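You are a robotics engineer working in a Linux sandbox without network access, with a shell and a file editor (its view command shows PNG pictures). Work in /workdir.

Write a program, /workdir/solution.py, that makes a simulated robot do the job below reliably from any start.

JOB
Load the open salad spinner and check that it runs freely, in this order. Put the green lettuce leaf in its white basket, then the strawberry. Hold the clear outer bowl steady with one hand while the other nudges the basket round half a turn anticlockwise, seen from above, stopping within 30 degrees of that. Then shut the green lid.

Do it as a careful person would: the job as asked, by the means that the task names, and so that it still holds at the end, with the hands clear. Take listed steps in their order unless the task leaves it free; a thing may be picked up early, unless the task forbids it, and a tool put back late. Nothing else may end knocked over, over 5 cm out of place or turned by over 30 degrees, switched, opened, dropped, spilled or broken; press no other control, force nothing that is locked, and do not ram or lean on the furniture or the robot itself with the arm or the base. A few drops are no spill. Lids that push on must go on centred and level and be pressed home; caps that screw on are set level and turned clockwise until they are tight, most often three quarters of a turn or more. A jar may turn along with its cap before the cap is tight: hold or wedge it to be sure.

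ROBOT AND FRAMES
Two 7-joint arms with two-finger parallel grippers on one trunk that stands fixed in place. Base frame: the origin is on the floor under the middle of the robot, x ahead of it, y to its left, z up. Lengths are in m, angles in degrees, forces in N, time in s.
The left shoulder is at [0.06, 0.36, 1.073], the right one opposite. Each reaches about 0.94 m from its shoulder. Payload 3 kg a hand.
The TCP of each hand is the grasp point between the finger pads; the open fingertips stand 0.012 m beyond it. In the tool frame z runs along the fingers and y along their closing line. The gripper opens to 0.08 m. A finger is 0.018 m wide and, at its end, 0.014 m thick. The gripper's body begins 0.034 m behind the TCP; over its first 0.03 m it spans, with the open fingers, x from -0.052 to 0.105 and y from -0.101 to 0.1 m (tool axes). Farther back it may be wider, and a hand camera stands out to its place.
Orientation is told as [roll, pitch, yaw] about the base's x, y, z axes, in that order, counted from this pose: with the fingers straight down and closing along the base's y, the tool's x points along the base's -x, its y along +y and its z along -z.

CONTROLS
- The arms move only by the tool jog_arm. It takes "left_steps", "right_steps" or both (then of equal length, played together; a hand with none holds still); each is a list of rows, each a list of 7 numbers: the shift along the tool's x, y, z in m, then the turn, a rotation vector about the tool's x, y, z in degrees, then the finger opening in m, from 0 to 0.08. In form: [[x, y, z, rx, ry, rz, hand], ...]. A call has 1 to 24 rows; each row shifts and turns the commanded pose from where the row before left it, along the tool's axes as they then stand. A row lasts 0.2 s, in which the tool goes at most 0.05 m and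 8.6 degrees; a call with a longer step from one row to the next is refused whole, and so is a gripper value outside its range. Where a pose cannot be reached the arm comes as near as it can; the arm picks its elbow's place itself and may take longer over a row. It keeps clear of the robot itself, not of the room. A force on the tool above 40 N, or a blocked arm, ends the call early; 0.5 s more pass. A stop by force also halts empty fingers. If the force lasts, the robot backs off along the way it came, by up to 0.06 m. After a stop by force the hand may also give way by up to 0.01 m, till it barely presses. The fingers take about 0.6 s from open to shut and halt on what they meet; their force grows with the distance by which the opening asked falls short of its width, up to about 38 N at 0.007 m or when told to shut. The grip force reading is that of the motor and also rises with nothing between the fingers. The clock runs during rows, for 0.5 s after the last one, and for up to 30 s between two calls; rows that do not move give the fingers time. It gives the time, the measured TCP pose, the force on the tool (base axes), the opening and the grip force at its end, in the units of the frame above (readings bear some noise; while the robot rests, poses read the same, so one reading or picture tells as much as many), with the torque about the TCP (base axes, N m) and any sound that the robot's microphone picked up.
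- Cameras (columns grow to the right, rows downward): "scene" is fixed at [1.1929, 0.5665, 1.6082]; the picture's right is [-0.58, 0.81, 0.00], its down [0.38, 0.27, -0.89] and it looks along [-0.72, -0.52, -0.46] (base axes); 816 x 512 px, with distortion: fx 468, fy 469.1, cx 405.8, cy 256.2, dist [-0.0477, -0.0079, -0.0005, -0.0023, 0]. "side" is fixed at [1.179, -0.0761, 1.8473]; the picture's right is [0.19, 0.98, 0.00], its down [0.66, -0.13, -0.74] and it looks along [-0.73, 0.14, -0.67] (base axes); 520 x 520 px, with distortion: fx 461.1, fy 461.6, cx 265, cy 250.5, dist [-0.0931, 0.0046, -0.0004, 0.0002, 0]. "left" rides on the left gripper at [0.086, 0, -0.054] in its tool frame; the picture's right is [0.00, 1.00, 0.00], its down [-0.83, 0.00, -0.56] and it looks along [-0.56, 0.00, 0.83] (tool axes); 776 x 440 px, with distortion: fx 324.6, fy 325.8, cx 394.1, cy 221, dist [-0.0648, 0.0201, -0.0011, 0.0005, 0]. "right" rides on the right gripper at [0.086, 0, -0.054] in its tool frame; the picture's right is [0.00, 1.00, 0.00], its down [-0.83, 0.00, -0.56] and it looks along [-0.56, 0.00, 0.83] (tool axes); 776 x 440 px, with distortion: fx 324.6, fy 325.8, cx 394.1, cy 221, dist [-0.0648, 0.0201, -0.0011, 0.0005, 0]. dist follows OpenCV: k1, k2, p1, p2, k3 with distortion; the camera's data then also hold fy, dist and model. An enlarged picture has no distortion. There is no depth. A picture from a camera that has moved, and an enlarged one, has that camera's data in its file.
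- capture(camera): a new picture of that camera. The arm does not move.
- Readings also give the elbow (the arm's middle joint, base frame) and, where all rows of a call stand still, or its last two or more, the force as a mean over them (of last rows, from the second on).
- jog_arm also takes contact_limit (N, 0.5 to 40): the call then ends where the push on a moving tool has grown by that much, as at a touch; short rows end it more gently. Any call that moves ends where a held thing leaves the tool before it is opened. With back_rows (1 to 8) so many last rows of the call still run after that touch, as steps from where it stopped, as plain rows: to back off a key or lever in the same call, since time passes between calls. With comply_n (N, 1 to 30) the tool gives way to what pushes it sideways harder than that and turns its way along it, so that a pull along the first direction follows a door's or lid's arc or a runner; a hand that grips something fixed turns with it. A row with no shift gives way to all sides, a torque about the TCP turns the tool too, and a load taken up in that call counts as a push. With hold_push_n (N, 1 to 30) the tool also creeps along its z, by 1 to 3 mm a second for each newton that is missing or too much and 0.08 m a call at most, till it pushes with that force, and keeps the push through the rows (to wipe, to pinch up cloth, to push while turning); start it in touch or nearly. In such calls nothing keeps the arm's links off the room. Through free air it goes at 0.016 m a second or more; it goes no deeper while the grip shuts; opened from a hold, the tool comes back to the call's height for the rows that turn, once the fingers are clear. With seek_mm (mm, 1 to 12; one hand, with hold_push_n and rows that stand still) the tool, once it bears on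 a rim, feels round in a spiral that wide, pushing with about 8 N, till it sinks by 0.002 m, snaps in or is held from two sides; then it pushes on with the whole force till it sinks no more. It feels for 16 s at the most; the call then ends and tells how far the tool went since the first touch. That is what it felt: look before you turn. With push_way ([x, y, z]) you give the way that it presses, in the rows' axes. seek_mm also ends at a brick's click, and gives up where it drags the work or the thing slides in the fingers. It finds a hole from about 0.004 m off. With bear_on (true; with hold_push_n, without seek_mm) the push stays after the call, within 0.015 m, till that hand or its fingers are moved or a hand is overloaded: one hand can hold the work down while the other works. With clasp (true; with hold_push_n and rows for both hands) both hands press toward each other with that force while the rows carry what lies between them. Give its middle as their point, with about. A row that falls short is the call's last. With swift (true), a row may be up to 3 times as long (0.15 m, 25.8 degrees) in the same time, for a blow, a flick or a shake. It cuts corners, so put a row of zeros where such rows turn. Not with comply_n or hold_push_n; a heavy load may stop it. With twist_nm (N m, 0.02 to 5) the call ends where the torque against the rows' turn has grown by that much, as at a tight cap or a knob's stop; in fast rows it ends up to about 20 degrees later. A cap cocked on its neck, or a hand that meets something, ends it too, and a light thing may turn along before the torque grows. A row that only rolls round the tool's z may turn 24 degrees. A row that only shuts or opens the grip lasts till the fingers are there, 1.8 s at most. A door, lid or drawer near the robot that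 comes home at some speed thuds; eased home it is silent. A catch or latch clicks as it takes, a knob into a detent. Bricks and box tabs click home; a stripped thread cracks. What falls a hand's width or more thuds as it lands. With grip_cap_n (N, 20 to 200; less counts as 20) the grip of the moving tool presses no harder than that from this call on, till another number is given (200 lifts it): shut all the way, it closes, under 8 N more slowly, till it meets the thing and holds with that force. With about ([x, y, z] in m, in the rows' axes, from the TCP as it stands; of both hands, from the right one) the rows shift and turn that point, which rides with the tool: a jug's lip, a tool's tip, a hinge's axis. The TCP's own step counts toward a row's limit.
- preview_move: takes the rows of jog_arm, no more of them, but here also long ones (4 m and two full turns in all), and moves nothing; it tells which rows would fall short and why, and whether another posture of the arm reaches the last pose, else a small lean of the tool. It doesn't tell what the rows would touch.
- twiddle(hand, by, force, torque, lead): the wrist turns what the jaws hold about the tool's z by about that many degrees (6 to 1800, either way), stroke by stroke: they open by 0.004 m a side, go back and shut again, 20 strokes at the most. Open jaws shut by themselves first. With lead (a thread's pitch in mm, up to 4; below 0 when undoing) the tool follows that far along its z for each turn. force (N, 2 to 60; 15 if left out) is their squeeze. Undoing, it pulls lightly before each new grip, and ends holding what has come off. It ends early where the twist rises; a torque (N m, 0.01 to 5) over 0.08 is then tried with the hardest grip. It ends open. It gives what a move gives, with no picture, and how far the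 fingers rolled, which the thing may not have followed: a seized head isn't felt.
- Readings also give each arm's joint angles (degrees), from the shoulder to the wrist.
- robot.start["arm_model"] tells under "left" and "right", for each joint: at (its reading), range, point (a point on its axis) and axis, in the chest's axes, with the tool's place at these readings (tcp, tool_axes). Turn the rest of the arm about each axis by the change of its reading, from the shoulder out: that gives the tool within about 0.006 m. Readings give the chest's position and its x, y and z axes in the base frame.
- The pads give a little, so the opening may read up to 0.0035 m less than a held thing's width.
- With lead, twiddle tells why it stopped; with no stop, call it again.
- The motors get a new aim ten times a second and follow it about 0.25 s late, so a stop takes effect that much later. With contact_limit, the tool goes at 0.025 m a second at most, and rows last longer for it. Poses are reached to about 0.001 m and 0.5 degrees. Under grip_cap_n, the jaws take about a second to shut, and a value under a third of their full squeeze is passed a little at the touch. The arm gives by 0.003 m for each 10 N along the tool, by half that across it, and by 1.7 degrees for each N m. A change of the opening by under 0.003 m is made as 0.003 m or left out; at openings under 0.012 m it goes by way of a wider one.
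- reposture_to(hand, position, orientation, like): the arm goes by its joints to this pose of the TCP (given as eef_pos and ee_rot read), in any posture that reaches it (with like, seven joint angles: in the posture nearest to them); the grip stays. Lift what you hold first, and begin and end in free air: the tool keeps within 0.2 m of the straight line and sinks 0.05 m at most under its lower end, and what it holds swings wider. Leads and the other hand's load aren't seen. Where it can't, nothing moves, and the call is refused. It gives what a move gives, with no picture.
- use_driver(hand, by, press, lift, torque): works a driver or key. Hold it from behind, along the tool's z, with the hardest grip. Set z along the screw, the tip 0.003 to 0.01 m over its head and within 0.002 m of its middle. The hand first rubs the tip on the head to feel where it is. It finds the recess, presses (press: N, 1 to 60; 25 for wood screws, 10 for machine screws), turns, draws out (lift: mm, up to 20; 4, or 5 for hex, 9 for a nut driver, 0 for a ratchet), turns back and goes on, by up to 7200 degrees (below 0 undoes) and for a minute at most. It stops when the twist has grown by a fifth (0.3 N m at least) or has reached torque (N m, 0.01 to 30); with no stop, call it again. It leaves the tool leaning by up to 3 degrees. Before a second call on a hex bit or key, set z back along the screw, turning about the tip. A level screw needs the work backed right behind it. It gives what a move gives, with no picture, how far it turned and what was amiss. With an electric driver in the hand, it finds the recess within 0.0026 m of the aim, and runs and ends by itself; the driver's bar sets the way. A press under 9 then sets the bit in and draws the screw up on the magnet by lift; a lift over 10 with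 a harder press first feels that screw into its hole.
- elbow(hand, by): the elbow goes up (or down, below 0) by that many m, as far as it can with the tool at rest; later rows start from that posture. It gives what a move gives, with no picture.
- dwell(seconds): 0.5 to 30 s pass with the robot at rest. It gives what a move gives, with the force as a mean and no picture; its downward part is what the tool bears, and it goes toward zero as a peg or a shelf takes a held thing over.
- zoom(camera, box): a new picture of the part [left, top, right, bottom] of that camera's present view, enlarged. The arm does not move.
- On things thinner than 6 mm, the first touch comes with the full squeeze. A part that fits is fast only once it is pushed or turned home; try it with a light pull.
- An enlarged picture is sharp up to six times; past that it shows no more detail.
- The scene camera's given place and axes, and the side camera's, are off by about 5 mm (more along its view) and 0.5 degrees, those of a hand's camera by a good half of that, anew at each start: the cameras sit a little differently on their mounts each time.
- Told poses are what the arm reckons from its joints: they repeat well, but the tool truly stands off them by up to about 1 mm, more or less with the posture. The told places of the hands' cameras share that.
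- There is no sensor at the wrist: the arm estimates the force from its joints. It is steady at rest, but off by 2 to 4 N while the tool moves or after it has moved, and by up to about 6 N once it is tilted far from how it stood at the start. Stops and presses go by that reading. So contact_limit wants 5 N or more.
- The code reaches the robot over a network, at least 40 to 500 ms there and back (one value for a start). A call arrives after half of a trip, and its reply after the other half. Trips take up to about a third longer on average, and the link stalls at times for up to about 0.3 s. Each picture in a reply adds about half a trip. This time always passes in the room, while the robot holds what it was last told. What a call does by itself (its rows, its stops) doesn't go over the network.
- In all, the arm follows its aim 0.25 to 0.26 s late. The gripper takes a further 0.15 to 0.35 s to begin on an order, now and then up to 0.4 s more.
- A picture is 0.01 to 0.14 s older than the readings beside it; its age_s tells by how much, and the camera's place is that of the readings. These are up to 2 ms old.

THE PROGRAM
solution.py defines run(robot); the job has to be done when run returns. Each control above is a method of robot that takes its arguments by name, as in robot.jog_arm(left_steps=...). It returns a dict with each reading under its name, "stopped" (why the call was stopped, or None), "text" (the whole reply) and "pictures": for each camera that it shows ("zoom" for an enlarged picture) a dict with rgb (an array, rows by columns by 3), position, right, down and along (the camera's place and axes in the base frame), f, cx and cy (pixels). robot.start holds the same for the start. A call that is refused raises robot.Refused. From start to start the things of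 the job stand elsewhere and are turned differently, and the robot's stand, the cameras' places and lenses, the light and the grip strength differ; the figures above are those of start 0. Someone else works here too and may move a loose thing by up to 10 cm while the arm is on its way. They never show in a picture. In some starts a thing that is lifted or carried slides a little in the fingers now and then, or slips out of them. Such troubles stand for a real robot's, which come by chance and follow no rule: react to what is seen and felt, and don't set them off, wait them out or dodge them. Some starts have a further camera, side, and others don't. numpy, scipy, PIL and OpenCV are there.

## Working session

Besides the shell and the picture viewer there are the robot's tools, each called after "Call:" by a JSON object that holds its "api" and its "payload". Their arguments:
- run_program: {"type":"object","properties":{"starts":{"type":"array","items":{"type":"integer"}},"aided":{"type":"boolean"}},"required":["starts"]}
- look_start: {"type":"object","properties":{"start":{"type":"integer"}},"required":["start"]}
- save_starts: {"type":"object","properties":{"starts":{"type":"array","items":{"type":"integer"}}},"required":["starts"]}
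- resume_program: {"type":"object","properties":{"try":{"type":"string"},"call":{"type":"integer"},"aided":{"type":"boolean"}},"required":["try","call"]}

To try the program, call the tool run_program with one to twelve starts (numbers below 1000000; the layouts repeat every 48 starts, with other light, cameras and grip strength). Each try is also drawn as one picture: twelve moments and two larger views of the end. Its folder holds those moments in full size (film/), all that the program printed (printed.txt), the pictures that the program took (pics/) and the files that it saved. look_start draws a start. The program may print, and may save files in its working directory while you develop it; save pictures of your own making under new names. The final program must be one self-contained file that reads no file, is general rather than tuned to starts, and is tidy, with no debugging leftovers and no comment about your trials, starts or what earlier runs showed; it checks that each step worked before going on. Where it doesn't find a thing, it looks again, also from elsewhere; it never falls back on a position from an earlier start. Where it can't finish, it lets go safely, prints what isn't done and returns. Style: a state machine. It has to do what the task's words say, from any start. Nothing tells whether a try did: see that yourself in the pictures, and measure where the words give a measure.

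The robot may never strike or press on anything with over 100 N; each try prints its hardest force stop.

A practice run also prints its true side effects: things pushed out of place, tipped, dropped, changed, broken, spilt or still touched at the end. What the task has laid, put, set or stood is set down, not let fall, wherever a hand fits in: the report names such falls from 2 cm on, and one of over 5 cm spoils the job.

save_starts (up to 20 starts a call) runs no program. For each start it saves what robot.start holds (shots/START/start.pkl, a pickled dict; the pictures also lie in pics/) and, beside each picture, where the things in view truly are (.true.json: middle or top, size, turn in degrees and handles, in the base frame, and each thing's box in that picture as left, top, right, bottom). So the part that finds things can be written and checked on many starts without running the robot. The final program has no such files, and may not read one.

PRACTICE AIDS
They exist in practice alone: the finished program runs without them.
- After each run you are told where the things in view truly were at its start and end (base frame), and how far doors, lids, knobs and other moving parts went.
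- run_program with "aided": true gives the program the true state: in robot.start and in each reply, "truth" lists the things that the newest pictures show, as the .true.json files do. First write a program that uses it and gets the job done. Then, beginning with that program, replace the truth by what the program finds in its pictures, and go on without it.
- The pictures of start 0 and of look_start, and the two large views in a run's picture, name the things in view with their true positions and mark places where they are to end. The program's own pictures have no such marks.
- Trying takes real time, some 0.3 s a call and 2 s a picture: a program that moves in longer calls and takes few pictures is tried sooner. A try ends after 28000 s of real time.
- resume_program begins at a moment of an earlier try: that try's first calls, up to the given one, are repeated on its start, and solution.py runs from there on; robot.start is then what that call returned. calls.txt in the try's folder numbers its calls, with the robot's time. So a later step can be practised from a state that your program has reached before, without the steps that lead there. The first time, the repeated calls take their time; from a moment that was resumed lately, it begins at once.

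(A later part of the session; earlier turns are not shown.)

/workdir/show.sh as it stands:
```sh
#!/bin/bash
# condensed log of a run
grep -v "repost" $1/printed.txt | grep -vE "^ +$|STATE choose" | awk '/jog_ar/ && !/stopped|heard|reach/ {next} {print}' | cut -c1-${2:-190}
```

```bash
cd /workdir && ./show.sh runs/036_start13 175 | grep -v "score" | sed -n 17,100p
```

```text
    spinner [ 0.7827 -0.0651] -86.6 ERR [ 1.7 -0.1] 0.0
    plan placing right cost 2.44 fault 0.0005 [ 2.084  0.046 -0.323 -0.005  0.005  0.97 ] [  27.   40.   -8.   60.    6.   62. -100.]
        truth leaf ([0.816, -0.056, 0.964], -160.0, 46)
STATE inspect 93.0
    plan looking right cost 0.55 fault 0.0000 [-0.444  0.08  -3.6    0.385] [  30.   32.   -2.   60.  -24.   71. -121.]
        truth leaf ([0.823, -0.06, 0.92], -172.0, 0)
    spinner [ 0.7813 -0.065 ] -86.6 ERR [0.3 0. ] 0.0
    spinner [ 0.7813 -0.065 ] -86.8 ERR [0.3 0. ] -0.2
    contents ['1.11', '0.00'] turned 0 true 0.0
STATE pick 96.0
    plan grasping left cost 0.41 fault 0.0000 [-0.631 -0.037  0.005  0.     0.001 -0.002  0.002] [-11.  20.  29. 101. -11.  59. -15.]
    plan placing left cost 1.89 fault 0.0005 [ 3.105  0.239  0.296  0.002 -0.002  0.962] [  32.   55.   -4.   41.   13.   65. -157.]
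    food strawberry [0.6858 0.1947] 0 w 0.86 eyes 1 ERR [ 2.8 -0.3] 0
    plan grasping left cost 0.09 fault 0.0000 [-0.631 -0.037  0.005  0.     0.001 -0.002  0.002] [-11.  19.  28. 102. -10.  59. -15.]
        truth strawberry ([0.645, 0.151, 0.914], 84.0, 0)
    food strawberry [0.6475 0.151 ] 0 w 0.89 eyes 1 ERR [ 2.5 -0. ] 0
pick: the strawberry has been moved
STATE recover 116.5
STATE survey 120.5
    spinner [ 0.7813 -0.065 ] -86.8 ERR [0.3 0. ] -0.2
    food strawberry [0.6475 0.1505] 0 w 3.39 eyes 3 ERR [ 2.5 -0.5] 0
STATE pick 120.5
    plan grasping left cost 0.10 fault 0.0000 [-0.716  0.008  0.007  0.    -0.004  0.002  0.001] [ -7.  18.  30. 103. -11.  62. -14.]
    plan placing left cost 1.90 fault 0.0005 [ 2.931  0.271  0.284 -0.001 -0.001  0.963] [  23.   55.   16.   41.   -2.   65. -163.]
    food strawberry [0.6478 0.1508] 0 w 0.95 eyes 1 ERR [ 2.8 -0.2] 0
    plan grasping left cost 0.08 fault 0.0000 [-0.716  0.008  0.007  0.    -0.004  0.002  0.001] [ -7.  18.  29. 103. -11.  62. -14.]
    food strawberry [0.6478 0.1513] 0 w 0.52 eyes 1 ERR [2.8 0.3] 0
       173.3 left jog_ar at [0.6478 0.1506 0.9194] off [ 0.  -0.1 -0.1] F [ 0.1 -0.1  1.6] gap 0.0257/0.0281 18.3 N stopped in row 3 (left hand): the held thing left the tool;
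pick: the strawberry has slipped out
STATE recover 183.9
        truth strawberry ([0.647, 0.153, 0.914], 80.0, 0)
STATE survey 183.9
    spinner [ 0.7813 -0.065 ] -86.8 ERR [0.3 0. ] -0.2
    food strawberry [0.6504 0.1526] 0 w 3.31 eyes 3 ERR [ 3.4 -0.4] 0
STATE pick 183.9
    plan grasping left cost 0.10 fault 0.0000 [-0.491  0.028  0.006  0.     0.003 -0.003  0.004] [ -6.  18.  29. 103. -10.  63.  -2.]
    plan placing left cost 1.91 fault 0.0006 [ 2.94   0.28   0.281 -0.003 -0.002  0.963] [  18.   57.   30.   41.  -16.   65. -159.]
    food strawberry [0.6505 0.1523] 0 w 0.63 eyes 1 ERR [ 3.5 -0.7] 0
    plan grasping left cost 0.08 fault 0.0000 [-0.491  0.028  0.006  0.     0.003 -0.003  0.004] [ -4.  18.  27. 103. -10.  63.  -2.]
    food strawberry [0.6513 0.153 ] 0 w 0.25 eyes 1 ERR [4.3 0. ] 0
STATE place 255.4
        truth strawberry ([0.782, -0.094, 1.07], -87.0, 21)
    spinner [ 0.7832 -0.0652] -86.8 ERR [ 2.2 -0.2] -0.2
    plan placing left cost 1.58 fault 0.0006 [ 2.94   0.28   0.281 -0.003 -0.002  0.963] [  18.   59.   32.   39.  -18.   66. -159.]
        truth strawberry ([0.784, -0.094, 0.96], -87.0, 21)
STATE inspect 271.4
    plan looking left cost 0.54 fault 0.0000 [-0.365  0.079 -3.6    0.42 ] [  19.   45.   28.   38.  -24.   70. -169.]
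        truth strawberry ([0.782, -0.129, 0.927], 49.0, 126)
    spinner [ 0.7824 -0.0655] -86.8 ERR [ 1.4 -0.5] -0.2
    spinner [ 0.7824 -0.0655] -86.6 ERR [ 1.4 -0.5] 0.0
    contents ['1.11', '0.63'] turned 0 true -0.0
STATE hold 273.8
    plan nudging right cost 1.88 fault 0.0004 [-2.564 -2.97   0.085  0.203] [  1.  23.  30.  88. -25.  71.  10.]
    plan holding left cost 0.86 fault 0.0001 [-3.342  0.742  0.101] [  -2.   68.   78.   34.  -59.   92. -158.]
    plan nudging left cost 0.98 fault 0.0005 [ 1.656 -3.197  0.064 -0.151] [ 10.  57.  38.  35. -31.  84. -72.]
    plan holding right cost 1.72 fault 0.0000 [-0.847  0.476 -0.204] [-13.  11.  34. 107. -15.  48.  71.]
    spinner [ 0.7822 -0.0663] -86.6 ERR [ 1.2 -1.3] 0.0
    plan holding right cost 1.34 fault 0.0000 [-0.847  0.476 -0.204] [-12.  11.  33. 108. -14.  48.  70.]
STATE nudge 301.3
    plan nudging left cost 0.82 fault 0.0005 [ 1.656 -3.197  0.064 -0.151] [ 10.  58.  38.  35. -31.  84. -72.]
nudge: the basket's ring was not felt
STATE recover 315.7
        truth leaf ([0.821, -0.057, 0.92], -168.0, 0) | strawberry ([0.785, -0.129, 0.927], 53.0, 126) | spinner ([0.781, -0.073, 0.964], -177.0, 0) | basket 4.2
STATE survey 322.6
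    spinner [ 0.7822 -0.0663] -86.6 ERR [ 2.2 -1.3] 0.0
STATE inspect 322.6
    plan looking left cost 0.59 fault 0.0000 [0.349 0.078 3.328 0.347] [  19.   49.   38.   44.  -52.   76. -122.]
    spinner [ 0.7821 -0.0658] -86.6 ERR [ 2.1 -0.8] 0.0
    spinner [ 0.7821 -0.0658] -86.2 ERR [ 2.1 -0.8] 0.5
    contents ['1.13', '0.65'] turned 4 true 4.2
STATE hold 333.5
    plan nudging right cost 2.31 fault 0.0005 [-2.399  1.017  0.015  0.064] [ 46.  25. -30.  85.   9.  71. 110.]
    plan holding left cost 1.69 fault 0.0006 [-3.413  0.903  0.088] [   8.   57.   31.   34.  -15.   86. -166.]
    plan nudging left cost 0.90 fault 0.0003 [ 1.741  2.867  0.083 -0.115] [ 12.  54.  29.  39. -21.  83. -81.]
    plan holding right cost 1.76 fault 0.0000 [-0.776  0.79  -0.198] [-14.  12.  34. 107. -14.  48.  70.]
    spinner [ 0.7861 -0.0654] -86.2 ERR [ 6.1 -0.4] 0.5
    plan holding right cost 1.38 fault 0.0000 [-0.776  0.79  -0.198] [-13.  12.  34. 106. -15.  48.  70.]
STATE nudge 357.9
    plan nudging left cost 0.83 fault 0.0004 [ 1.668  3.064  0.064 -0.163] [ 12.  55.  29.  37. -23.  81. -74.]
nudge: the basket's ring was not felt
STATE recover 370.5
        truth leaf ([0.823, -0.051, 0.92], -164.0, 0) | strawberry ([0.793, -0.125, 0.927], 57.0, 126) | spinner ([0.783, -0.07, 0.964], -176.0, 0) | basket 8.5
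STATE survey 377.4
    spinner [ 0.7861 -0.0654] -86.2 ERR [ 4.1 -2.4] 0.0
```

```bash
cd /workdir && for n in 020 021 022 023 024 025 026 027 028 029; do echo "== $n"; cat runs/${n}_start2/printed.txt | cut -c1-330 | head -7; done 2>/dev/null | head -75; awk '/STATE pick 120.5/,/STATE recover 183.9/' runs/036_start13/printed.txt | grep jog_ar | awk '{printf "%s %s %s | ", $1, $(NF-2), $(NF-1)}' | fold -w 200; grep -n "" runs/036_start13/calls.txt | awk '$2>130 && $2<142'
```

```text
== 020
Q 60.1 0.0412 1.1 None
[{'name': 'lettuce leaf', 'centre': [0.543, -0.353, 0.905], 'size': [0.044, 0.09, 0.009], 'yaw': -79.0, 'tilt': 0, 'foot_top_z': [0.9, 0.909]}]
== 021
Q 66.4 0.0708 0.1 None
[{'name': 'lettuce leaf', 'centre': [0.542, -0.353, 0.904], 'size': [0.044, 0.09, 0.009], 'yaw': -79.0, 'tilt': 0, 'foot_top_z': [0.9, 0.909]}]
== 022
19.7 ask 48.0 gap 48.0 0.1 N F [1.1, 1.3, 1.5]  []
22.1 ask 51.0 gap 51.0 0.0 N F [1.1, 1.3, 1.5]  []
24.0 ask 46.0 gap 46.1 0.1 N F [1.1, 1.3, 1.5]  []
25.7 ask 46.0 gap 46.1 0.1 N F [1.1, 1.3, 1.5]  []
28.4 ask 50.0 gap 50.0 0.0 N F [1.1, 1.3, 1.5]  []
30.5 ask 45.0 gap 44.9 0.1 N F [1.1, 1.3, 1.5]  []
32.3 ask 45.0 gap 44.9 0.0 N F [1.0, 1.3, 1.5]  []
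== 023
0 38.0x1>36.5:4.1N(1.8s) 35.7x1>36.5:4.2N(1.1s) 35.7x1>36.5:4.0N(1.2s)
1 38.0x1>36.5:3.7N(1.8s) 35.7x1>31.6:24.2N(1.2s)! 35.7x1>36.0:0.7N(1.1s)
2 35.0x1>34.9:0.9N(2.3s) 34.1x1>34.4:2.1N(2.0s) 34.1x1>34.4:1.9N(1.2s)
3 34.0x1>33.0:4.6N(1.3s) 32.2x1>33.0:3.8N(1.1s) 32.2x1>33.0:4.4N(1.2s)
4 34.0x1>33.0:4.2N(1.6s) 32.2x1>33.0:4.6N(1.1s) 32.2x1>33.0:4.2N(1.1s)
5 34.0x1>32.9:4.9N(1.5s) 32.1x1>32.9:4.3N(1.2s) 32.1x1>32.9:4.2N(1.1s)
6 34.0x1>34.3:1.6N(1.4s) 33.5x4>34.0:0.4N(2.4s) 33.5x1>29.4:23.4N(0.9s)!
== 024
['stopped', 'text', 'every row is in reach', 'pictures'] every row is in reach
48.0x4 >48.2:0.1N(3.1s) 
0.0x4 >35.6:19.4N(2.3s) 
0.0x4 >35.0:17.5N(1.8s) 
0.0x4 >35.0:17.1N(1.7s) 
60.0x4 >60.1:0.0N(2.1s) 
== 025
56.0>56.0:0.1N(1.9s)
60.0>60.1:0.2N(1.9s)
55.5>55.0:0.1N(1.5s)
60.0>60.1:0.0N(1.5s)
55.2>55.0:0.0N(1.6s)
60.0>60.1:0.1N(1.5s)
54.8>56.0:0.1N(1.7s)
== 026
        truth leaf ([0.543, -0.353, 0.904], -79.0, 0) | strawberry ([0.583, 0.387, 0.914], 49.0, 0) | spinner ([0.646, 0.159, 0.964], 116.0, 0) | basket -0.0 | lid 105.0
    spinner score 3.00
    spinner [0.6503 0.1621] -153.9 ERR [-2.7  0.1] -0.3
    food lettuce leaf [ 0.5445 -0.3543] 9 w 4.05 eyes 4 ERR [ 1.5 -1.3] -2
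    food strawberry [0.582  0.3865] 0 w 4.06 eyes 4 ERR [-1.  -0.5] 0
    plan grasping right cost 0.40 fault 0.0000 [ 0.003 -0.018  0.     0.     0.     0.003  0.004] [ -0.  -8.   1. 136.   0.  51.  -8.]
        truth leaf ([0.543, -0.353, 0.954], -79.0, 0)
== 027
== 028
== 029
129.9 0.0590/0.0590 0.1 | 135.1 0.0590/0.0590 0.1 | 137.6 0.0590/0.0590 0.1 | 140.0 0.0401/0.0410 0.0 | 141.3 0.0370/0.0375 0.0 | 142.7 0.0341/0.0344 0.1 | 144.2 0.0401/0.0400 0.1 | 145.5 0.0370/0.037
5 0.0 | 146.9 0.0341/0.0344 0.1 | 148.6 0.0389/0.0390 0.0 | 149.9 0.0360/0.0363 0.0 | 151.2 0.0331/0.0334 0.0 | 153.4 0.0379/0.0380 0.1 | 154.7 0.0350/0.0353 0.1 | 156.0 0.0319/0.0324 0.0 | 157.8 0.03
70/0.0370 0.0 | 159.1 0.0341/0.0344 0.0 | 160.4 0.0310/0.0315 0.0 | 161.9 0.0360/0.0360 0.1 | 163.2 0.0331/0.0334 0.0 | 164.5 0.0302/0.0305 0.6 | 166.2 0.0353/0.0350 0.0 | 167.6 0.0322/0.0327 0.0 | 16
8.9 0.0298/0.0296 1.3 | 170.4 0.0336/0.0340 0.0 | 171.7 0.0307/0.0310 0.1 | 173.3 is now | 176.1 0.0278/0.0281 0.0 | 177.3 0.0278/0.0281 0.1 | 178.7 0.0278/0.0281 0.0 | 180.0 0.0247/0.0252 0.1 | 181.3
 0.0218/0.0221 0.0 | 182.6 0.0187/0.0192 0.1 | 183.9 0.0158/0.0161 0.0 | 73:73 130.9 s reposture_to
74:74 131.2 s capture
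75:75 135.1 s jog_arm
76:76 135.3 s capture
77:77 137.6 s jog_arm
78:78 140.0 s jog_arm
79:79 141.3 s jog_arm
```

```bash
cd /workdir && cat > exp4.py <<'EOF'
import numpy as np
def run(robot):
    st = dict(t=robot.start['time_s'])
    def grip(o, n=3):
        r = robot.jog_arm(**{H + '_steps': [[0.0] * 6 + [o / 1000]] * n}, grip_cap_n=20)
        st['g'], st['f'], st['dt'], st['t'] = r[H + '_finger_gap'] * 1000, r[H + '_grasp_force'], r['time_s'] - st['t'], r['time_s']
        return '%.1f:%.1f(%.1f)%s' % (st['g'], st['f'], st['dt'], '!' if r['stopped'] else '')
    for a in FREE:
        grip(52); grip(45); g = st['g']; print('free ask', a, '%.1f >' % g, grip(g - a), grip(g - a))
    for a, s, n in PLAN:
        out = []
        for _ in range(n):
            grip(W + 6 - s + 1); grip(W + 3 - s); g = st['g']
            out.append('%.1f>' % g + grip(g - a))
            if st['f'] > 8 or '!' in out[-1]: print('ask', a, 'short', s, *out); grip(45); return
        print('ask', a, 'short', s, *out)
    grip(45)
EOF
(cat exp4.py; echo "H='left'; W=30.5; FREE=[0.8,1.2,1.6,2.0]; PLAN=[(2.6,0.5,1),(1.7,0.5,1),(1.7,1.5,3),(1.7,2.0,4),(1.7,2.5,5),(1.7,3.0,5),(2.6,0.5,1),(2.6,1.5,4),(2.6,2.0,4),(2.6,2.5,5),(2.6,0.5,1)]") > solution.py
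```

```text
(no output)
```

Call:
{"api": "resume_program", "payload": {"try": "runs/036_start13", "call": 77}}

```text
start 13: the program ran to its end; ended at 228 s after 62 calls; force stops 0; side effects: strawberry broken; picture: runs/037_start13/film.png
truly, at the start (base frame, m): lettuce leaf middle [0.805, -0.265, 0.904], turned 96.0 degrees; salad spinner basket top [0.781, -0.065, 0.916], turned -177.0 degrees; strawberry middle [0.683, 0.195, 0.914], turned 88.0 degrees; salad spinner middle [0.781, -0.072, 0.964], turned -177.0 degrees; salad spinner basket middle [0.781, -0.065, 0.947], turned to -0.0 degrees (shut 0.0, open 360.0); salad spinner lid middle [0.791, -0.238, 1.158], turned to 105.0 degrees (shut 0.0, open 105.0)
truly, at the end (base frame, m): lettuce leaf middle [0.823, -0.06, 0.92], turned -172.0 degrees; salad spinner basket top [0.781, -0.065, 0.916], turned -177.0 degrees; strawberry middle [0.648, 0.153, 0.914], turned 80.0 degrees; salad spinner middle [0.781, -0.072, 0.964], turned -177.0 degrees; salad spinner basket middle [0.781, -0.065, 0.947], turned to 0.0 degrees (shut 0.0, open 360.0); salad spinner lid middle [0.791, -0.238, 1.158], turned to 105.0 degrees (shut 0.0, open 105.0); cutlery top drawer middle [0.719, 0.24, 0.767], slid to 0.0 (shut 0.0, open 0.38); cutlery second drawer middle [0.717, 0.24, 0.598], slid to 0.0 (shut 0.0, open 0.38); soda carafe middle [0.986, 0.13, 0.995], turned -90.0 degrees; soda carafe middle [0.986, 0.02, 0.995], turned -90.0 degrees; cream jug middle [0.995, 0.336, 0.975], turned -70.0 degrees; crown cap middle [0.963, -0.117, 0.908], turned 90.0 degrees; crown cap middle [0.963, -0.163, 0.908], turned 90.0 degrees; crown cap tin middle [0.986, -0.14, 0.91], turned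 94.0 degrees; crown cap middle [1.009, -0.117, 0.908], turned 90.0 degrees
truly, parts that move: salad spinner basket turns from 0 (shut) to 360 (open) degrees: -0 at the start, -0 to -0 on the way, 0 at the end; salad spinner lid turns from 0 (shut) to 105 (open) degrees: 105 at the start, 105 to 105 on the way, 105 at the end; food dehydrator heat dial turns from 0 (shut) to 180 (open) degrees: 0 at the start, 0 to 0 on the way, 0 at the end; salad spinner crank turns from 0 (shut) to 360 (open) degrees: -0 at the start, -0 to -0 on the way, -0 at the end; cutlery top drawer slides from 0 (shut) to 380 (open) mm: 0 at the start, 0 to 0 on the way, 0 at the end; cutlery second drawer slides from 0 (shut) to 380 (open) mm: 0 at the start, 0 to 0 on the way, 0 at the end
free ask 0.8 45.1 > 45.1:0.0(1.3) 45.1:0.0(1.4)
free ask 1.2 45.1 > 45.1:0.0(1.3) 45.1:0.1(1.4)
free ask 1.6 45.1 > 45.1:0.2(1.4) 45.1:0.0(1.3)
free ask 2.0 45.1 > 42.0:0.1(1.3) 42.0:0.1(1.3)
ask 2.6 short 0.5 33.1>30.2:0.9(1.8)
ask 1.7 short 0.5 33.1>30.5:0.8(1.3)
ask 1.7 short 1.5 32.4>32.4:0.0(1.3) 32.4>32.4:0.2(1.3) 32.4>32.4:0.1(1.3)
ask 1.7 short 2.0 31.4>31.4:0.0(1.3) 31.4>31.4:0.1(1.5) 31.4>31.4:0.1(1.3) 31.4>31.4:0.1(1.3)
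ask 1.7 short 2.5 31.4>31.4:0.1(1.3) 31.4>31.4:0.0(1.4) 31.4>31.4:0.1(1.3) 31.4>31.4:0.1(1.3) 31.4>31.4:0.0(1.4)
ask 1.7 short 3.0 30.5>25.0:14.4(1.4)!
```

```bash
cd /workdir && cat > exp5.py <<'EOF'
import numpy as np
def run(robot):
    st = dict(t=robot.start['time_s'])
    def grip(o, n=3):
        r = robot.jog_arm(**{H + '_steps': [[0.0] * 6 + [o / 1000]] * n}, grip_cap_n=20)
        st['g'], st['f'], st['dt'], st['t'] = r[H + '_finger_gap'] * 1000, r[H + '_grasp_force'], r['time_s'] - st['t'], r['time_s']
        return '%.1f:%.1f%s' % (st['g'], st['f'], '!' if r['stopped'] else '')
    out = []; aim = W
    for k in range(N):
        grip(aim + 6); grip(st['g'] - 2.6); g = st['g']
        out.append('%.1f>' % (g - 3) + grip(g - 2.6))
        if st['f'] > 8 or '!' in out[-1]: break
        aim = st['g'] - 1
    print(*out); grip(60)
EOF
(cat exp5.py; echo "H='left'; W=31; N=50") > solution.py
awk '/STATE nudge 301.3/,/STATE survey 322.6/' runs/036_start13/printed.txt | cut -c1-250; echo; awk '/STATE shut/,/STATE check_lid/' runs/036_start18/printed.txt | grep -v "score\|spinner" | cut -c1-170 | head -24; echo; ./show.sh runs/036_start21 200 | grep -v score | sed -n 20,40p; echo;  ./show.sh runs/036_start7 170 | grep -v score | sed -n 20,56p
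```

```text
STATE nudge 301.3
       303.6 left jog_ar at [0.2377 0.6138 1.4669] off [ 0.1  0.1 -0.2] F [-0.4 -0.8  1. ] gap 0.0000/0.0000 19.5 N 
       305.3 left repost at [0.5294 0.5816 1.4001] off [ 0.  -0.3  0.4] F [-0.4 -0.9  0.8] gap 0.0000/0.0000 19.6 N 
       307.8 left repost at [0.7532 0.3518 1.2662] off [ 0.6  0.9 -0.5] F [ 0.  -0.6  1. ] gap 0.0000/0.0000 19.5 N 
       309.4 left repost at [0.7984 0.0373 1.0889] off [-0.4  0.6 -0.1] F [ 1.5 -0.9  0.5] gap 0.0000/0.0000 20.4 N 
    plan nudging left cost 0.82 fault 0.0005 [ 1.656 -3.197  0.064 -0.151] [ 10.  58.  38.  35. -31.  84. -72.]
       312.9 left jog_ar at [0.7987 0.0358 1.0438] off [-0.  -0.  -0.2] F [-0.3 -1.   1.7] gap 0.0000/0.0000 19.8 N 
       315.7 left jog_ar at [0.7989 0.0354 1.0266] off [ 0.2 -0.4  2.6] F [ 0.7 -0.5  4.7] gap 0.0000/0.0000 20.2 N 
nudge: the basket's ring was not felt
STATE recover 315.7
       317.2 left jog_ar at [0.7986 0.0348 1.0274] off [-0.1 -1.   3.4] F [ 0.2 -1.8  6.7] gap 0.0118/0.0120 0.1 N 
       319.1 left jog_ar at [0.799  0.0359 1.0879] off [ 0.3  0.  -1.1] F [-0.5 -0.9  0.3] gap 0.0120/0.0120 0.1 N 
       320.6 right jog_ar at [ 0.7016 -0.1569  1.0271] off [-0.1  0.2  0.3] F [-0.6  1.   1.1] gap 0.0149/0.0149 0.0 N 
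       322.6 right jog_ar at [ 0.6819 -0.1587  1.0944] off [ 0.1 -0.5  0.5] F [ 0.1  0.3 -0.4] gap 0.0149/0.0149 0.0 N 
        truth leaf ([0.821, -0.057, 0.92], -168.0, 0) | strawberry ([0.785, -0.129, 0.927], 53.0, 126) | spinner ([0.781, -0.073, 0.964], -177.0, 0) | basket 4.2
STATE survey 322.6

STATE shut 275.8
    plan shutting left cost 0.92 fault 0.0001 [ 0.     0.566  1.533 -0.067  1.189  0.   ] [ 49. -43. -60.  85. -22. 113. -85.]
    plan shutting right cost 8.78 fault 0.1674 [ 0.331 -0.661  3.533  0.331  0.54   0.165] [ 44.  74.  84.  46.   3.   9. -76.]
       281.4 left jog_ar at [0.4677 0.448  1.1218] off [ 0.  -0.1  0.1] F [-0.2  0.5 -0.4] gap 0.0703/0.0700 0.1 N 
       283.5 left repost at [0.4411 0.5666 1.3371] off [-0.5 -0.3 -0. ] F [ 1.2 -0.4 -0.3] gap 0.0703/0.0700 0.0 N 
       285.6 left repost at [0.3818 0.6777 1.3481] off [ 0.9 -1.  -0.1] F [-0.4  0.6  0.4] gap 0.0703/0.0700 0.0 N 
shut: the left arm took another posture
STATE recover 285.6
STATE survey 285.6
STATE shut 285.6
    plan shutting left cost 0.83 fault 0.0001 [ 0.     1.     1.089  0.008  1.065 -0.015] [ 46. -39. -75.  84.   5. 112. -93.]
    plan shutting right cost 6.43 fault 0.1640 [ 0.236  0.771  3.653 -0.202  1.521 -0.058] [ 42.  83. 100.  45.   4.  17.  91.]
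       293.5 left jog_ar at [0.381  0.6793 1.3478] off [ 0.1  0.6 -0.4] F [0.2 0.1 0.2] gap 0.0703/0.0700 0.0 N 
       294.9 left repost at [0.3728 0.7002 1.3351] off [-0.1  0.1  0.1] F [-0.1  1.4 -0.9] gap 0.0703/0.0700 0.0 N 
shut: the left arm took another posture
STATE recover 294.9
STATE survey 294.9
STATE shut 294.9
    plan shutting left cost 0.90 fault 0.0002 [ 0.     0.454  1.454  0.027  1.101 -0.001] [  22.  -17.  -62.   85.    5.  111. -108.]
    plan shutting right cost 6.32 fault 0.1586 [ 0.172 -0.509  3.441 -0.079  1.365  0.115] [ 42.  74.  83.  45.  -7.  15. -66.]
       304.2 left jog_ar at [0.3728 0.7005 1.3347] off [-0.1  0.4 -0.3] F [-0.1  1.6 -1. ] gap 0.0703/0.0700 0.0 N 
       305.7 left repost at [0.3795 0.6828 1.3469] off [ 0.  -0.1  0.3] F [-0.4  0.4  0.7] gap 0.0703/0.0700 0.0 N 
    plan shutting left cost 0.78 fault 0.0002 [ 0.     0.454  1.454  0.027  1.101 -0.001] [  21.  -18.  -61.   86.    5.  110. -107.]
       309.3 left jog_ar at [0.3848 0.6613 1.2905] off [ 0.  -0.  -0.4] F [ 0.4 -0.2 -0.6] gap 0.0703/0.0700 0.0 N 

    spinner [0.6559 0.1934] 99.1 ERR [0.9 0.4] 0.1
    spinner [0.6559 0.1934] 99.7 ERR [0.9 0.4] 0.7
    contents ['1.08', '0.00'] turned 0 true 0.0
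STATE pick 68.8
    plan grasping left cost 11.79 fault 0.0007 [ 1.933 -0.513  0.209  0.     0.007  0.052  0.004] [ 32.  67. -67.  41.  32. 112. 103.]
    plan placing left cost 1.42 fault 0.0004 [-0.744  0.096 -0.298  0.001  0.002  0.959] [ 62.  31. -61.  90.  36.  91. -46.]
    plan grasping right cost 5.81 fault 0.1518 [ 0.183 -0.907  0.101  0.     0.041  0.008  0.01 ] [ 74.  89. -75.  33.  44.  38.  47.]
    food strawberry [0.7421 0.4096] 0 w 0.60 eyes 1 ERR [1.1 2.6] -0
    plan grasping left cost 9.51 fault 0.0036 [ 1.9   -0.588  0.209  0.     0.004  0.041  0.001] [ 29.  63. -52.  42.  15. 109. 105.]
    food strawberry [0.742  0.4099] 0 w 0.58 eyes 1 ERR [1.  2.9] -0
    plan grasping left cost 9.55 fault 0.0037 [ 1.9   -0.59   0.209  0.     0.008  0.043  0.   ] [ 30.  63. -52.  42.  15. 109. 106.]
        99.4 left jog_ar at [0.7537 0.3679 0.9868] off [ -3.2 -24.   26.5] F [-0.5  0.1  0.8] gap 0.0601/0.0590 0.2 N stopped in row 6 (left hand): the force on the tool changed by as much as was aske
pick: stopped in row 6 (left hand): the force on the tool changed by as much as was asked; the commanded pose now lies on the row's line, as far along as the tool got
STATE recover 99.4
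STATE survey 102.5
    spinner [0.6559 0.1934] 99.7 ERR [0.9 0.4] 0.3
    food strawberry [0.7422 0.4093] 0 w 0.83 eyes 2 ERR [1.2 2.3] -0
STATE pick 102.5
    plan grasping left cost 11.45 fault 0.0004 [2.042 0.943 0.094 0.    0.023 0.014 0.025] [ -5.  27. -19. 100.  66.  76.  60.]
    plan placing left cost 1.30 fault 0.0005 [-1.098  0.128 -0.3   -0.003  0.003  0.959] [ 18.  20.  -4.  89.   7.  89. -49.]
    plan grasping right cost 7.23 fault 0.1503 [ 0.413 -0.958  0.107  0.     0.027  0.07   0.   ] [ 67.  78. -36.  33.   4.  25.  45.]

        truth leaf ([0.783, 0.073, 0.99], 0.0, 32)
STATE inspect 73.0
    plan looking right cost 0.85 fault 0.0000 [-1.865  0.032 -2.414  0.418] [   6.   61.   79.   37.  -65.   71. -177.]
        truth leaf ([0.785, 0.085, 0.92], 10.0, 0) | basket 0.1
    spinner [0.8077 0.1176] 173.3 ERR [0.7 1.6] 1.0
    spinner [0.8077 0.1176] 172.3 ERR [0.7 1.6] -0.1
    contents ['1.10', '0.00'] turned 0 true 0.1
STATE pick 77.5
    plan grasping left cost 0.84 fault 0.0000 [ 0.438 -0.015 -0.022  0.     0.004 -0.003  0.001] [-43.  59.  72.  69. -54.  85.  45.]
    plan placing left cost 10.71 fault 0.0075 [ 1.402 -0.187 -0.071 -0.029  0.018  1.02 ] [ 45.  75. -95.  35.  75. 101.  86.]
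    plan grasping right cost 7.09 fault 0.1686 [ 3.345  1.22   0.063  0.     0.049 -0.037  0.05 ] [  76.   69.  -50.   55.  -16.   24. -101.]
    food strawberry [0.7975 0.3989] 0 w 0.75 eyes 1 ERR [4.5 1.9] -0
    plan grasping left cost 0.38 fault 0.0000 [ 0.438 -0.015 -0.022  0.     0.004 -0.003  0.001] [-42.  56.  68.  70. -50.  82.  44.]
    food strawberry [0.7983 0.4   ] 0 w 0.33 eyes 1 ERR [5.3 3. ] -0
STATE place 146.2
place: the left hand has no room for it
STATE recover 146.2
        truth strawberry ([0.788, 0.395, 1.025], 124.0, 0)
STATE survey 146.2
    spinner [0.8077 0.1176] 172.3 ERR [0.7 1.6] -0.1
STATE place 146.2
    plan placing left cost 14.70 fault 0.0061 [ 1.244 -0.113  0.029 -0.045  0.02   1.02 ] [ 45.  73. -92.  34.  75. 105.  78.]
place: the left hand has no room for it
STATE recover 146.2
STATE survey 146.2
    spinner [0.8077 0.1176] 172.3 ERR [0.7 1.6] -0.1
STATE place 146.2
    plan placing left cost 13.62 fault 0.0063 [ 0.968 -0.129 -0.022 -0.044 -0.007  1.02 ] [ 45.  73. -91.  35.  75. 100.  63.]
place: the left hand has no room for it
STATE recover 146.2
STATE survey 146.2
    spinner [0.8077 0.1176] 172.3 ERR [0.7 1.6] -0.1
STATE place 146.2
    plan placing left cost 14.42 fault 0.0060 [-1.854  0.109 -0.003  0.044 -0.02   1.02 ] [  45.   76.  -99.   35.   83.  106. -100.]
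place: the left hand has no room for it
STATE recover 146.2
STATE survey 146.2
```

Call:
{"api": "resume_program", "payload": {"try": "runs/036_start13", "call": 77}}

```text
start 13: the program ran to its end; ended at 355 s after 151 calls; force stops 0; side effects: none; picture: runs/038_start13/film.png
truly, at the start (base frame, m): lettuce leaf middle [0.805, -0.265, 0.904], turned 96.0 degrees; salad spinner basket top [0.781, -0.065, 0.916], turned -177.0 degrees; strawberry middle [0.683, 0.195, 0.914], turned 88.0 degrees; salad spinner middle [0.781, -0.072, 0.964], turned -177.0 degrees; salad spinner basket middle [0.781, -0.065, 0.947], turned to -0.0 degrees (shut 0.0, open 360.0); salad spinner lid middle [0.791, -0.238, 1.158], turned to 105.0 degrees (shut 0.0, open 105.0)
truly, at the end (base frame, m): lettuce leaf middle [0.823, -0.06, 0.92], turned -172.0 degrees; salad spinner basket top [0.781, -0.065, 0.916], turned -177.0 degrees; strawberry middle [0.648, 0.153, 0.914], turned 78.0 degrees; salad spinner middle [0.781, -0.072, 0.964], turned -177.0 degrees; salad spinner basket middle [0.781, -0.065, 0.947], turned to 0.0 degrees (shut 0.0, open 360.0); salad spinner lid middle [0.791, -0.238, 1.158], turned to 105.0 degrees (shut 0.0, open 105.0); soda carafe middle [0.986, 0.13, 0.995], turned -90.0 degrees; soda carafe middle [0.986, 0.02, 0.995], turned -90.0 degrees; cream jug middle [0.995, 0.336, 0.975], turned -70.0 degrees; crown cap middle [0.963, -0.117, 0.908], turned 90.0 degrees; crown cap middle [0.963, -0.163, 0.908], turned 90.0 degrees; crown cap tin middle [0.986, -0.14, 0.91], turned 94.0 degrees; crown cap middle [1.009, -0.117, 0.908], turned 90.0 degrees
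truly, parts that move: salad spinner basket turns from 0 (shut) to 360 (open) degrees: -0 at the start, -0 to -0 on the way, 0 at the end; salad spinner lid turns from 0 (shut) to 105 (open) degrees: 105 at the start, 105 to 105 on the way, 105 at the end
31.1>31.0:0.0 30.1>30.2:0.6 29.2>29.8:0.6 28.7>29.3:1.8 28.4>29.3:1.7 28.2>29.0:2.1 28.2>29.0:2.1 28.2>29.0:2.5 28.2>29.0:2.5 28.0>29.0:2.4 28.0>29.0:2.8 28.0>29.0:2.5 28.0>29.0:3.0 28.0>29.0:2.8 28.0>29.0:2.3 28.0>29.0:2.1 28.0>29.0:2.7 28.0>29.0:2.5 28.0>29.0:2.3 28.0>29.0:3.1 28.0>29.0:2.7 28.0>29.0:2.5 28.0>29.0:2.1 28.0>29.0:2.4 28.0>29.0:2.5 28.0>29.0:2.4 28.0>29.0:2.9 28.0>29.0:2.6 28.0>29.0:2.9 28.0>29.0:3.0 28.0>29.0:2.6 28.0>29.0:2.5 28.0>29.0:2.3 28.0>29.0:2.4 28.0>29.0:2.3 28.0>29.0:2.2 28.0>29.0:2.8 28.0>29.0:2.7 28.0>28.8:2.6 28.0>29.0:2.8 28.0>28.8:2.5 28.0>28.8:2.8 28.0>28.8:2.6 28.0>28.8:2.4 28.0>28.8:2.8 28.0>28.8:2.5 28.0>28.8:2.2 28.0>28.8:2.5 28.0>28.8:2.4 28.0>28.8:2.9
```

```bash
cd /workdir; wc -l src/*.py; cat build.py; cat src/a_base.py
```

```text
  159 src/a_base.py
  276 src/b_vision.py
  310 src/c_arm.py
  127 src/d_moves.py
  108 src/e_rig.py
  459 src/f_job.py
   40 src/z_dev.py
 1479 total
import sys,glob,re
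dev='final' not in sys.argv
fs=sorted(glob.glob('/workdir/src/*.py'))
s=''.join(open(f).read() for f in fs if dev or not f.endswith('z_dev.py'))
if not dev: s=''.join(l for l in s.splitlines(True) if not l.rstrip().endswith('# dev'))
open('/workdir/solution.py','w').write(s); compile(s,'s','exec'); print(len(s.splitlines()),'lines')
"""Load a salad spinner, turn its basket half a turn while holding the bowl, and shut the lid.

The job is a state machine (class Job).  It rests on a model of the spinner that is fitted to the
pictures, and on a model of the arms with which every move is checked before it is made.
Lengths are in metres and angles in radians, unless a name or a comment says otherwise.
"""
from collections import Counter
from dataclasses import dataclass, replace

import cv2
import numpy as np
from scipy.ndimage import map_coordinates
from scipy.sparse.csgraph import dijkstra
from scipy.spatial.distance import cdist
from scipy.spatial.transform import Rotation

HANDS = ("left", "right")
X, Y, Z = IDENTITY = np.eye(3)
FINGERS_DOWN = np.diag([-1.0, 1.0, -1.0])
rad = np.radians

# Heights in the base frame and sizes of the things.
COUNTER_Z = 0.900
FLOOR_Z = 0.916                       # the basket's floor
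RING_R, RING_Z = 0.1045, 1.0133       # the middle of the basket's top ring
RING_TOP = 1.015
RIM_R, RIM_Z = 0.120, 1.020           # the middle of the bowl's wall, at its rim
WALL_LEAN, FLAT = rad(11.8), rad(30)  # the wall is made of twelve flats, with a corner at the hinge
HINGE_R, HINGE_Z = 0.135, 1.026
LID_R, LID_HALF, LID_OPEN = 0.125, 0.005, rad(105)
TAB_END, TAB_WIDTH = 0.283, 0.050     # the lid's tab: its end from the hinge, and its width
FINGERTIP, FINGER_HALF = 0.0115, 0.009


@dataclass(frozen=True)
class Food:
    name: str
    length: float
    width: float
    height: float
    reach: float                      # from its widest place to its far end
    grip: float                       # N: enough to hold it, and well short of denting it

    def balls(self, seen):
        """Spheres (x, y, z, radius) that cover it where it was seen lying."""
        middle, end = seen.position + (self.height - self.width) / 2 * Z, self.reach - self.width / 2
        return beads((middle - end * heading(seen.axis), middle + end * heading(seen.axis), self.width / 2, 3))


LEAF = Food("lettuce leaf", 0.088, 0.043, 0.009, 0.058, 1.2)
BERRY = Food("strawberry", 0.034, 0.031, 0.029, 0.019, 2.0)


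class Trouble(Exception):
    """A step did not work as planned."""


# ---------------------------------------------------------------- geometry

def norm(v):
    return np.sqrt(np.einsum("...i,...i->...", v, v))


def unit(v):
    return v / (norm(v)[..., None] + 1e-12)


def wrap(angle):
    return (angle + np.pi) % (2 * np.pi) - np.pi


def heading(angle):
    """The level unit vector at this angle from the base's x."""
    return np.stack([np.cos(angle), np.sin(angle), np.zeros_like(angle)], -1)


def turn(axis, angle):
    """Rotation matrices about one unit axis."""
    x, y, z = axis
    k, angle = np.array([[0, -z, y], [z, 0, -x], [-y, x, 0]]), np.asarray(angle)[..., None, None]
    return IDENTITY + np.sin(angle) * k + (1 - np.cos(angle)) * (k @ k)


def apply(rot, v):
    return np.einsum("...ij,...j->...i", rot, v)


def grid(*axes):
    return np.stack(np.meshgrid(*axes, indexing="ij"), -1).reshape(-1, len(axes))


def to_segment(points, a, b):
    a, way = np.asarray(a), np.subtract(b, a)
    along = np.clip((points - a) @ way / (way @ way), 0, 1)
    return norm(points - a - along[..., None] * way)


def to_box(*excess):
    """Signed distance to a box, from how far a point lies outside it along each axis."""
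    outside = np.sqrt(sum(np.maximum(e, 0) ** 2 for e in excess))
    return outside + np.minimum(np.maximum.reduce(excess), 0)


def beads(*strings):
    """Spheres (x, y, z, radius) set along lines, each given as (from, to, radius, count)."""
    return np.vstack([np.c_[np.linspace(a, b, count), np.full(count, r)] for a, b, r, count in strings])


def lid_frame(centre, facing, angle):
    """Hinge point, and the axes from hinge to tab, along the hinge and out of the lid's top."""
    out, angle = heading(facing), np.asarray(angle)[..., None]
    hinge = centre + HINGE_R * out + HINGE_Z * Z
    radial = np.sin(angle) * Z - np.cos(angle) * out
    return hinge, radial, np.cross(out, Z), np.cos(angle) * Z + np.sin(angle) * out


@dataclass(frozen=True)
class Spinner:
    centre: np.ndarray                # the basket's axis, at z = 0
    facing: float                     # the direction from there to the hinge
    lid: float = LID_OPEN

    def frame(self, angle=None):
        return lid_frame(self.centre, self.facing, self.lid if angle is None else angle)

    def is_like(self, other):
        return (norm(self.centre - other.centre) < 0.012 and abs(wrap(self.facing - other.facing)) < rad(4)
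                and abs(self.lid - other.lid) < rad(4))

    def to_bowl(self, points):
        d = points - self.centre
        section = np.stack([np.hypot(d[..., 0], d[..., 1]), d[..., 2]], -1)
        outer = to_segment(section, (0.098, COUNTER_Z), (RIM_R + 0.001, RIM_Z - 0.003))
        inner = to_segment(section, (0.083, FLOOR_Z), (RING_R, RING_TOP - 0.003))
        return np.minimum(outer, inner) - 0.004

    def to_lid(self, points, angle=None):
        """Distance to the lid with its hinge, tab and crank."""
        hinge, *axes = self.frame(angle)
        r, s, n = (np.einsum("...i,...i->...", points - hinge, axis) for axis in axes)
        s, from_middle = np.abs(s), np.hypot(r - HINGE_R, s)
        return np.minimum.reduce([
            to_box(from_middle - LID_R, np.abs(n) - LID_HALF - 0.001),
            to_box(np.abs(r - HINGE_R) - (TAB_END - HINGE_R), s - TAB_WIDTH / 2, np.abs(n) - LID_HALF),
            to_box(np.hypot(r, n) - 0.018, s - 0.033),
            to_box(np.abs(r - 0.11) - 0.048, s - 0.022, np.abs(n - 0.017) - 0.016),
            to_box(np.hypot(r - 0.075, s) - 0.018, np.abs(n - 0.05) - 0.05)])

    def outlines(self):
        """Point sets whose hulls cover the opaque green parts, with some room to spare."""
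        hinge, *axes = self.frame()
        a = np.linspace(0, 2 * np.pi, 24)
        disc = np.c_[HINGE_R + (LID_R + 0.008) * np.cos(a), (LID_R + 0.008) * np.sin(a), 0 * a]
        parts = (np.r_[disc + 0.012 * Z, disc - 0.012 * Z],
                 grid((0.25, TAB_END + 0.012), (-0.036, 0.036), (-0.014, 0.014)),
                 grid((-0.034, 0.02), (-0.042, 0.042), (-0.024, 0.024)))
        return [hinge + part @ np.array(axes) for part in parts]
```

```bash
cd /workdir; cat src/e_rig.py
```

```text
# ---------------------------------------------------------------- the robot

JAW_STEP = 0.003                      # the fingers make no smaller steps


def degrees_between(rot, other):
    """The turn from one rotation to another, as a rotation vector in the first one's axes."""
    return Rotation.from_matrix(rot.T @ other).as_rotvec(degrees=True)


class Rig:
    """The robot, with its newest readings and what its hands were last told."""

    def __init__(self, robot):
        self.robot, self.readings = robot, robot.start
        pictures = robot.start["pictures"]
        self.arms = {hand: Arm(hand, robot.start) for hand in HANDS}
        self.told = {hand: self.pose(hand) for hand in HANDS}
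        self.opening = {hand: min(self.read(hand, "finger_gap"), 0.08) for hand in HANDS}
        self.mounts = {hand: mount_error(pictures[hand], *self.pose(hand)) for hand in HANDS}
        self.fixed_cameras = [camera for camera in pictures if camera not in HANDS]
        self.first_views = [self.view_of(camera, picture) for camera, picture in pictures.items()]

    def read(self, hand, name):
        return np.array(self.readings[f"{hand}_{name}"], float)[()]

    def pose(self, hand):
        rot = Rotation.from_euler("xyz", self.read(hand, "ee_rot"), degrees=True).as_matrix()
        return self.read(hand, "eef_pos"), rot @ FINGERS_DOWN

    def posture(self, hand):
        return rad(self.read(hand, "joint angles"))

    def view_of(self, camera, picture):
        if camera in HANDS:
            return View(picture, self.pose(camera)[1] @ self.mounts[camera])
        return View(picture, fixed=True)

    def view(self, camera):
        reply = self.robot.capture(camera=camera)
        dev_truth(reply)  # dev
        return self.view_of(camera, reply["pictures"][camera])

    def fixed_views(self):
        return [self.view(camera) for camera in self.fixed_cameras]

    def call(self, hand, goal, control, /, **arguments):
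        """Run a control that takes a hand to a pose.  Gives why it did not get there, or None."""
        self.readings = getattr(self.robot, control)(**arguments)
        position, rot = self.pose(hand)
        off = norm(position - goal[0]) + 0.0017 * norm(degrees_between(rot, goal[1]))
        why = self.readings["stopped"] or (f"the {hand} hand fell short" if off > 0.012 else None)
        self.told[hand] = (position, rot) if why else goal
        dev_call(self, hand, control, goal, arguments)  # dev
        return why

    def jog(self, hand, positions, rots, step=0.025, **options):
        """Take a hand along straight lines through these poses.  Gives why it stopped, or None."""
        here, facing = self.told[hand]
        rows = []
        for position, rot in zip(positions, rots):
            count = int(max(norm(position - here) / step, norm(degrees_between(facing, rot)) / 5)) + 1
            for left in range(count, 0, -1):
                shift, swing = ((position - here) @ facing / left).round(4), (degrees_between(facing, rot) / left).round(1)
                here, facing = here + facing @ shift, facing @ Rotation.from_rotvec(swing, degrees=True).as_matrix()
                rows.append(([*shift.tolist(), *swing.tolist(), self.opening[hand]], (here, facing)))
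        for first in range(0, len(rows), 24):
            steps, poses = zip(*rows[first:first + 24])
            why = self.call(hand, poses[-1], "jog_arm", **{f"{hand}_steps": list(steps)}, **options)
            if why:
                return why
        return None

    def move(self, hand, positions, rots, **options):
        """As jog, where nothing should stop the hand."""
        why = self.jog(hand, positions, rots, **options)
        if why:
            raise Trouble(why)

    def grip(self, hand, opening):
        """Set the fingers' opening, with the grip capped as low as it goes.  Gives the grip force."""
        self.opening[hand] = float(np.clip(opening, 0, 0.08))
        rows = [[0.0] * 6 + [self.opening[hand]]] * 3
        self.call(hand, self.told[hand], "jog_arm", grip_cap_n=20, **{f"{hand}_steps": rows})
        return self.read(hand, "grasp_force")

    def narrow(self, hand):
        """Close the fingers by their smallest step, which a slightly smaller order is rounded up to.  Gives the force."""
        return self.grip(hand, self.read(hand, "finger_gap") - JAW_STEP + 0.0004)

    def swing(self, hand, q, halvings=3):
        """Take an arm to a nearby posture by a straight joint move.  One that is refused is made in halves."""
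        arm = self.arms[hand]
        position, rot = arm.pose(q)
        orientation = Rotation.from_matrix(rot @ FINGERS_DOWN).as_euler("xyz", degrees=True)
        try:
            why = self.call(hand, (position, rot), "reposture_to", hand=hand, position=position.tolist(),
                            orientation=orientation.tolist(), like=np.degrees(q).tolist())
        except self.robot.Refused:
            dev_print("    REFUSED swing")  # dev
            if not halvings:
                raise
            self.swing(hand, (self.posture(hand) + q) / 2, halvings - 1)
            return self.swing(hand, q, halvings - 1)
        if why or norm(arm.outline(self.posture(hand)) - arm.outline(q)).max() > 0.05:
            raise Trouble(why or f"the {hand} arm took another posture")
```

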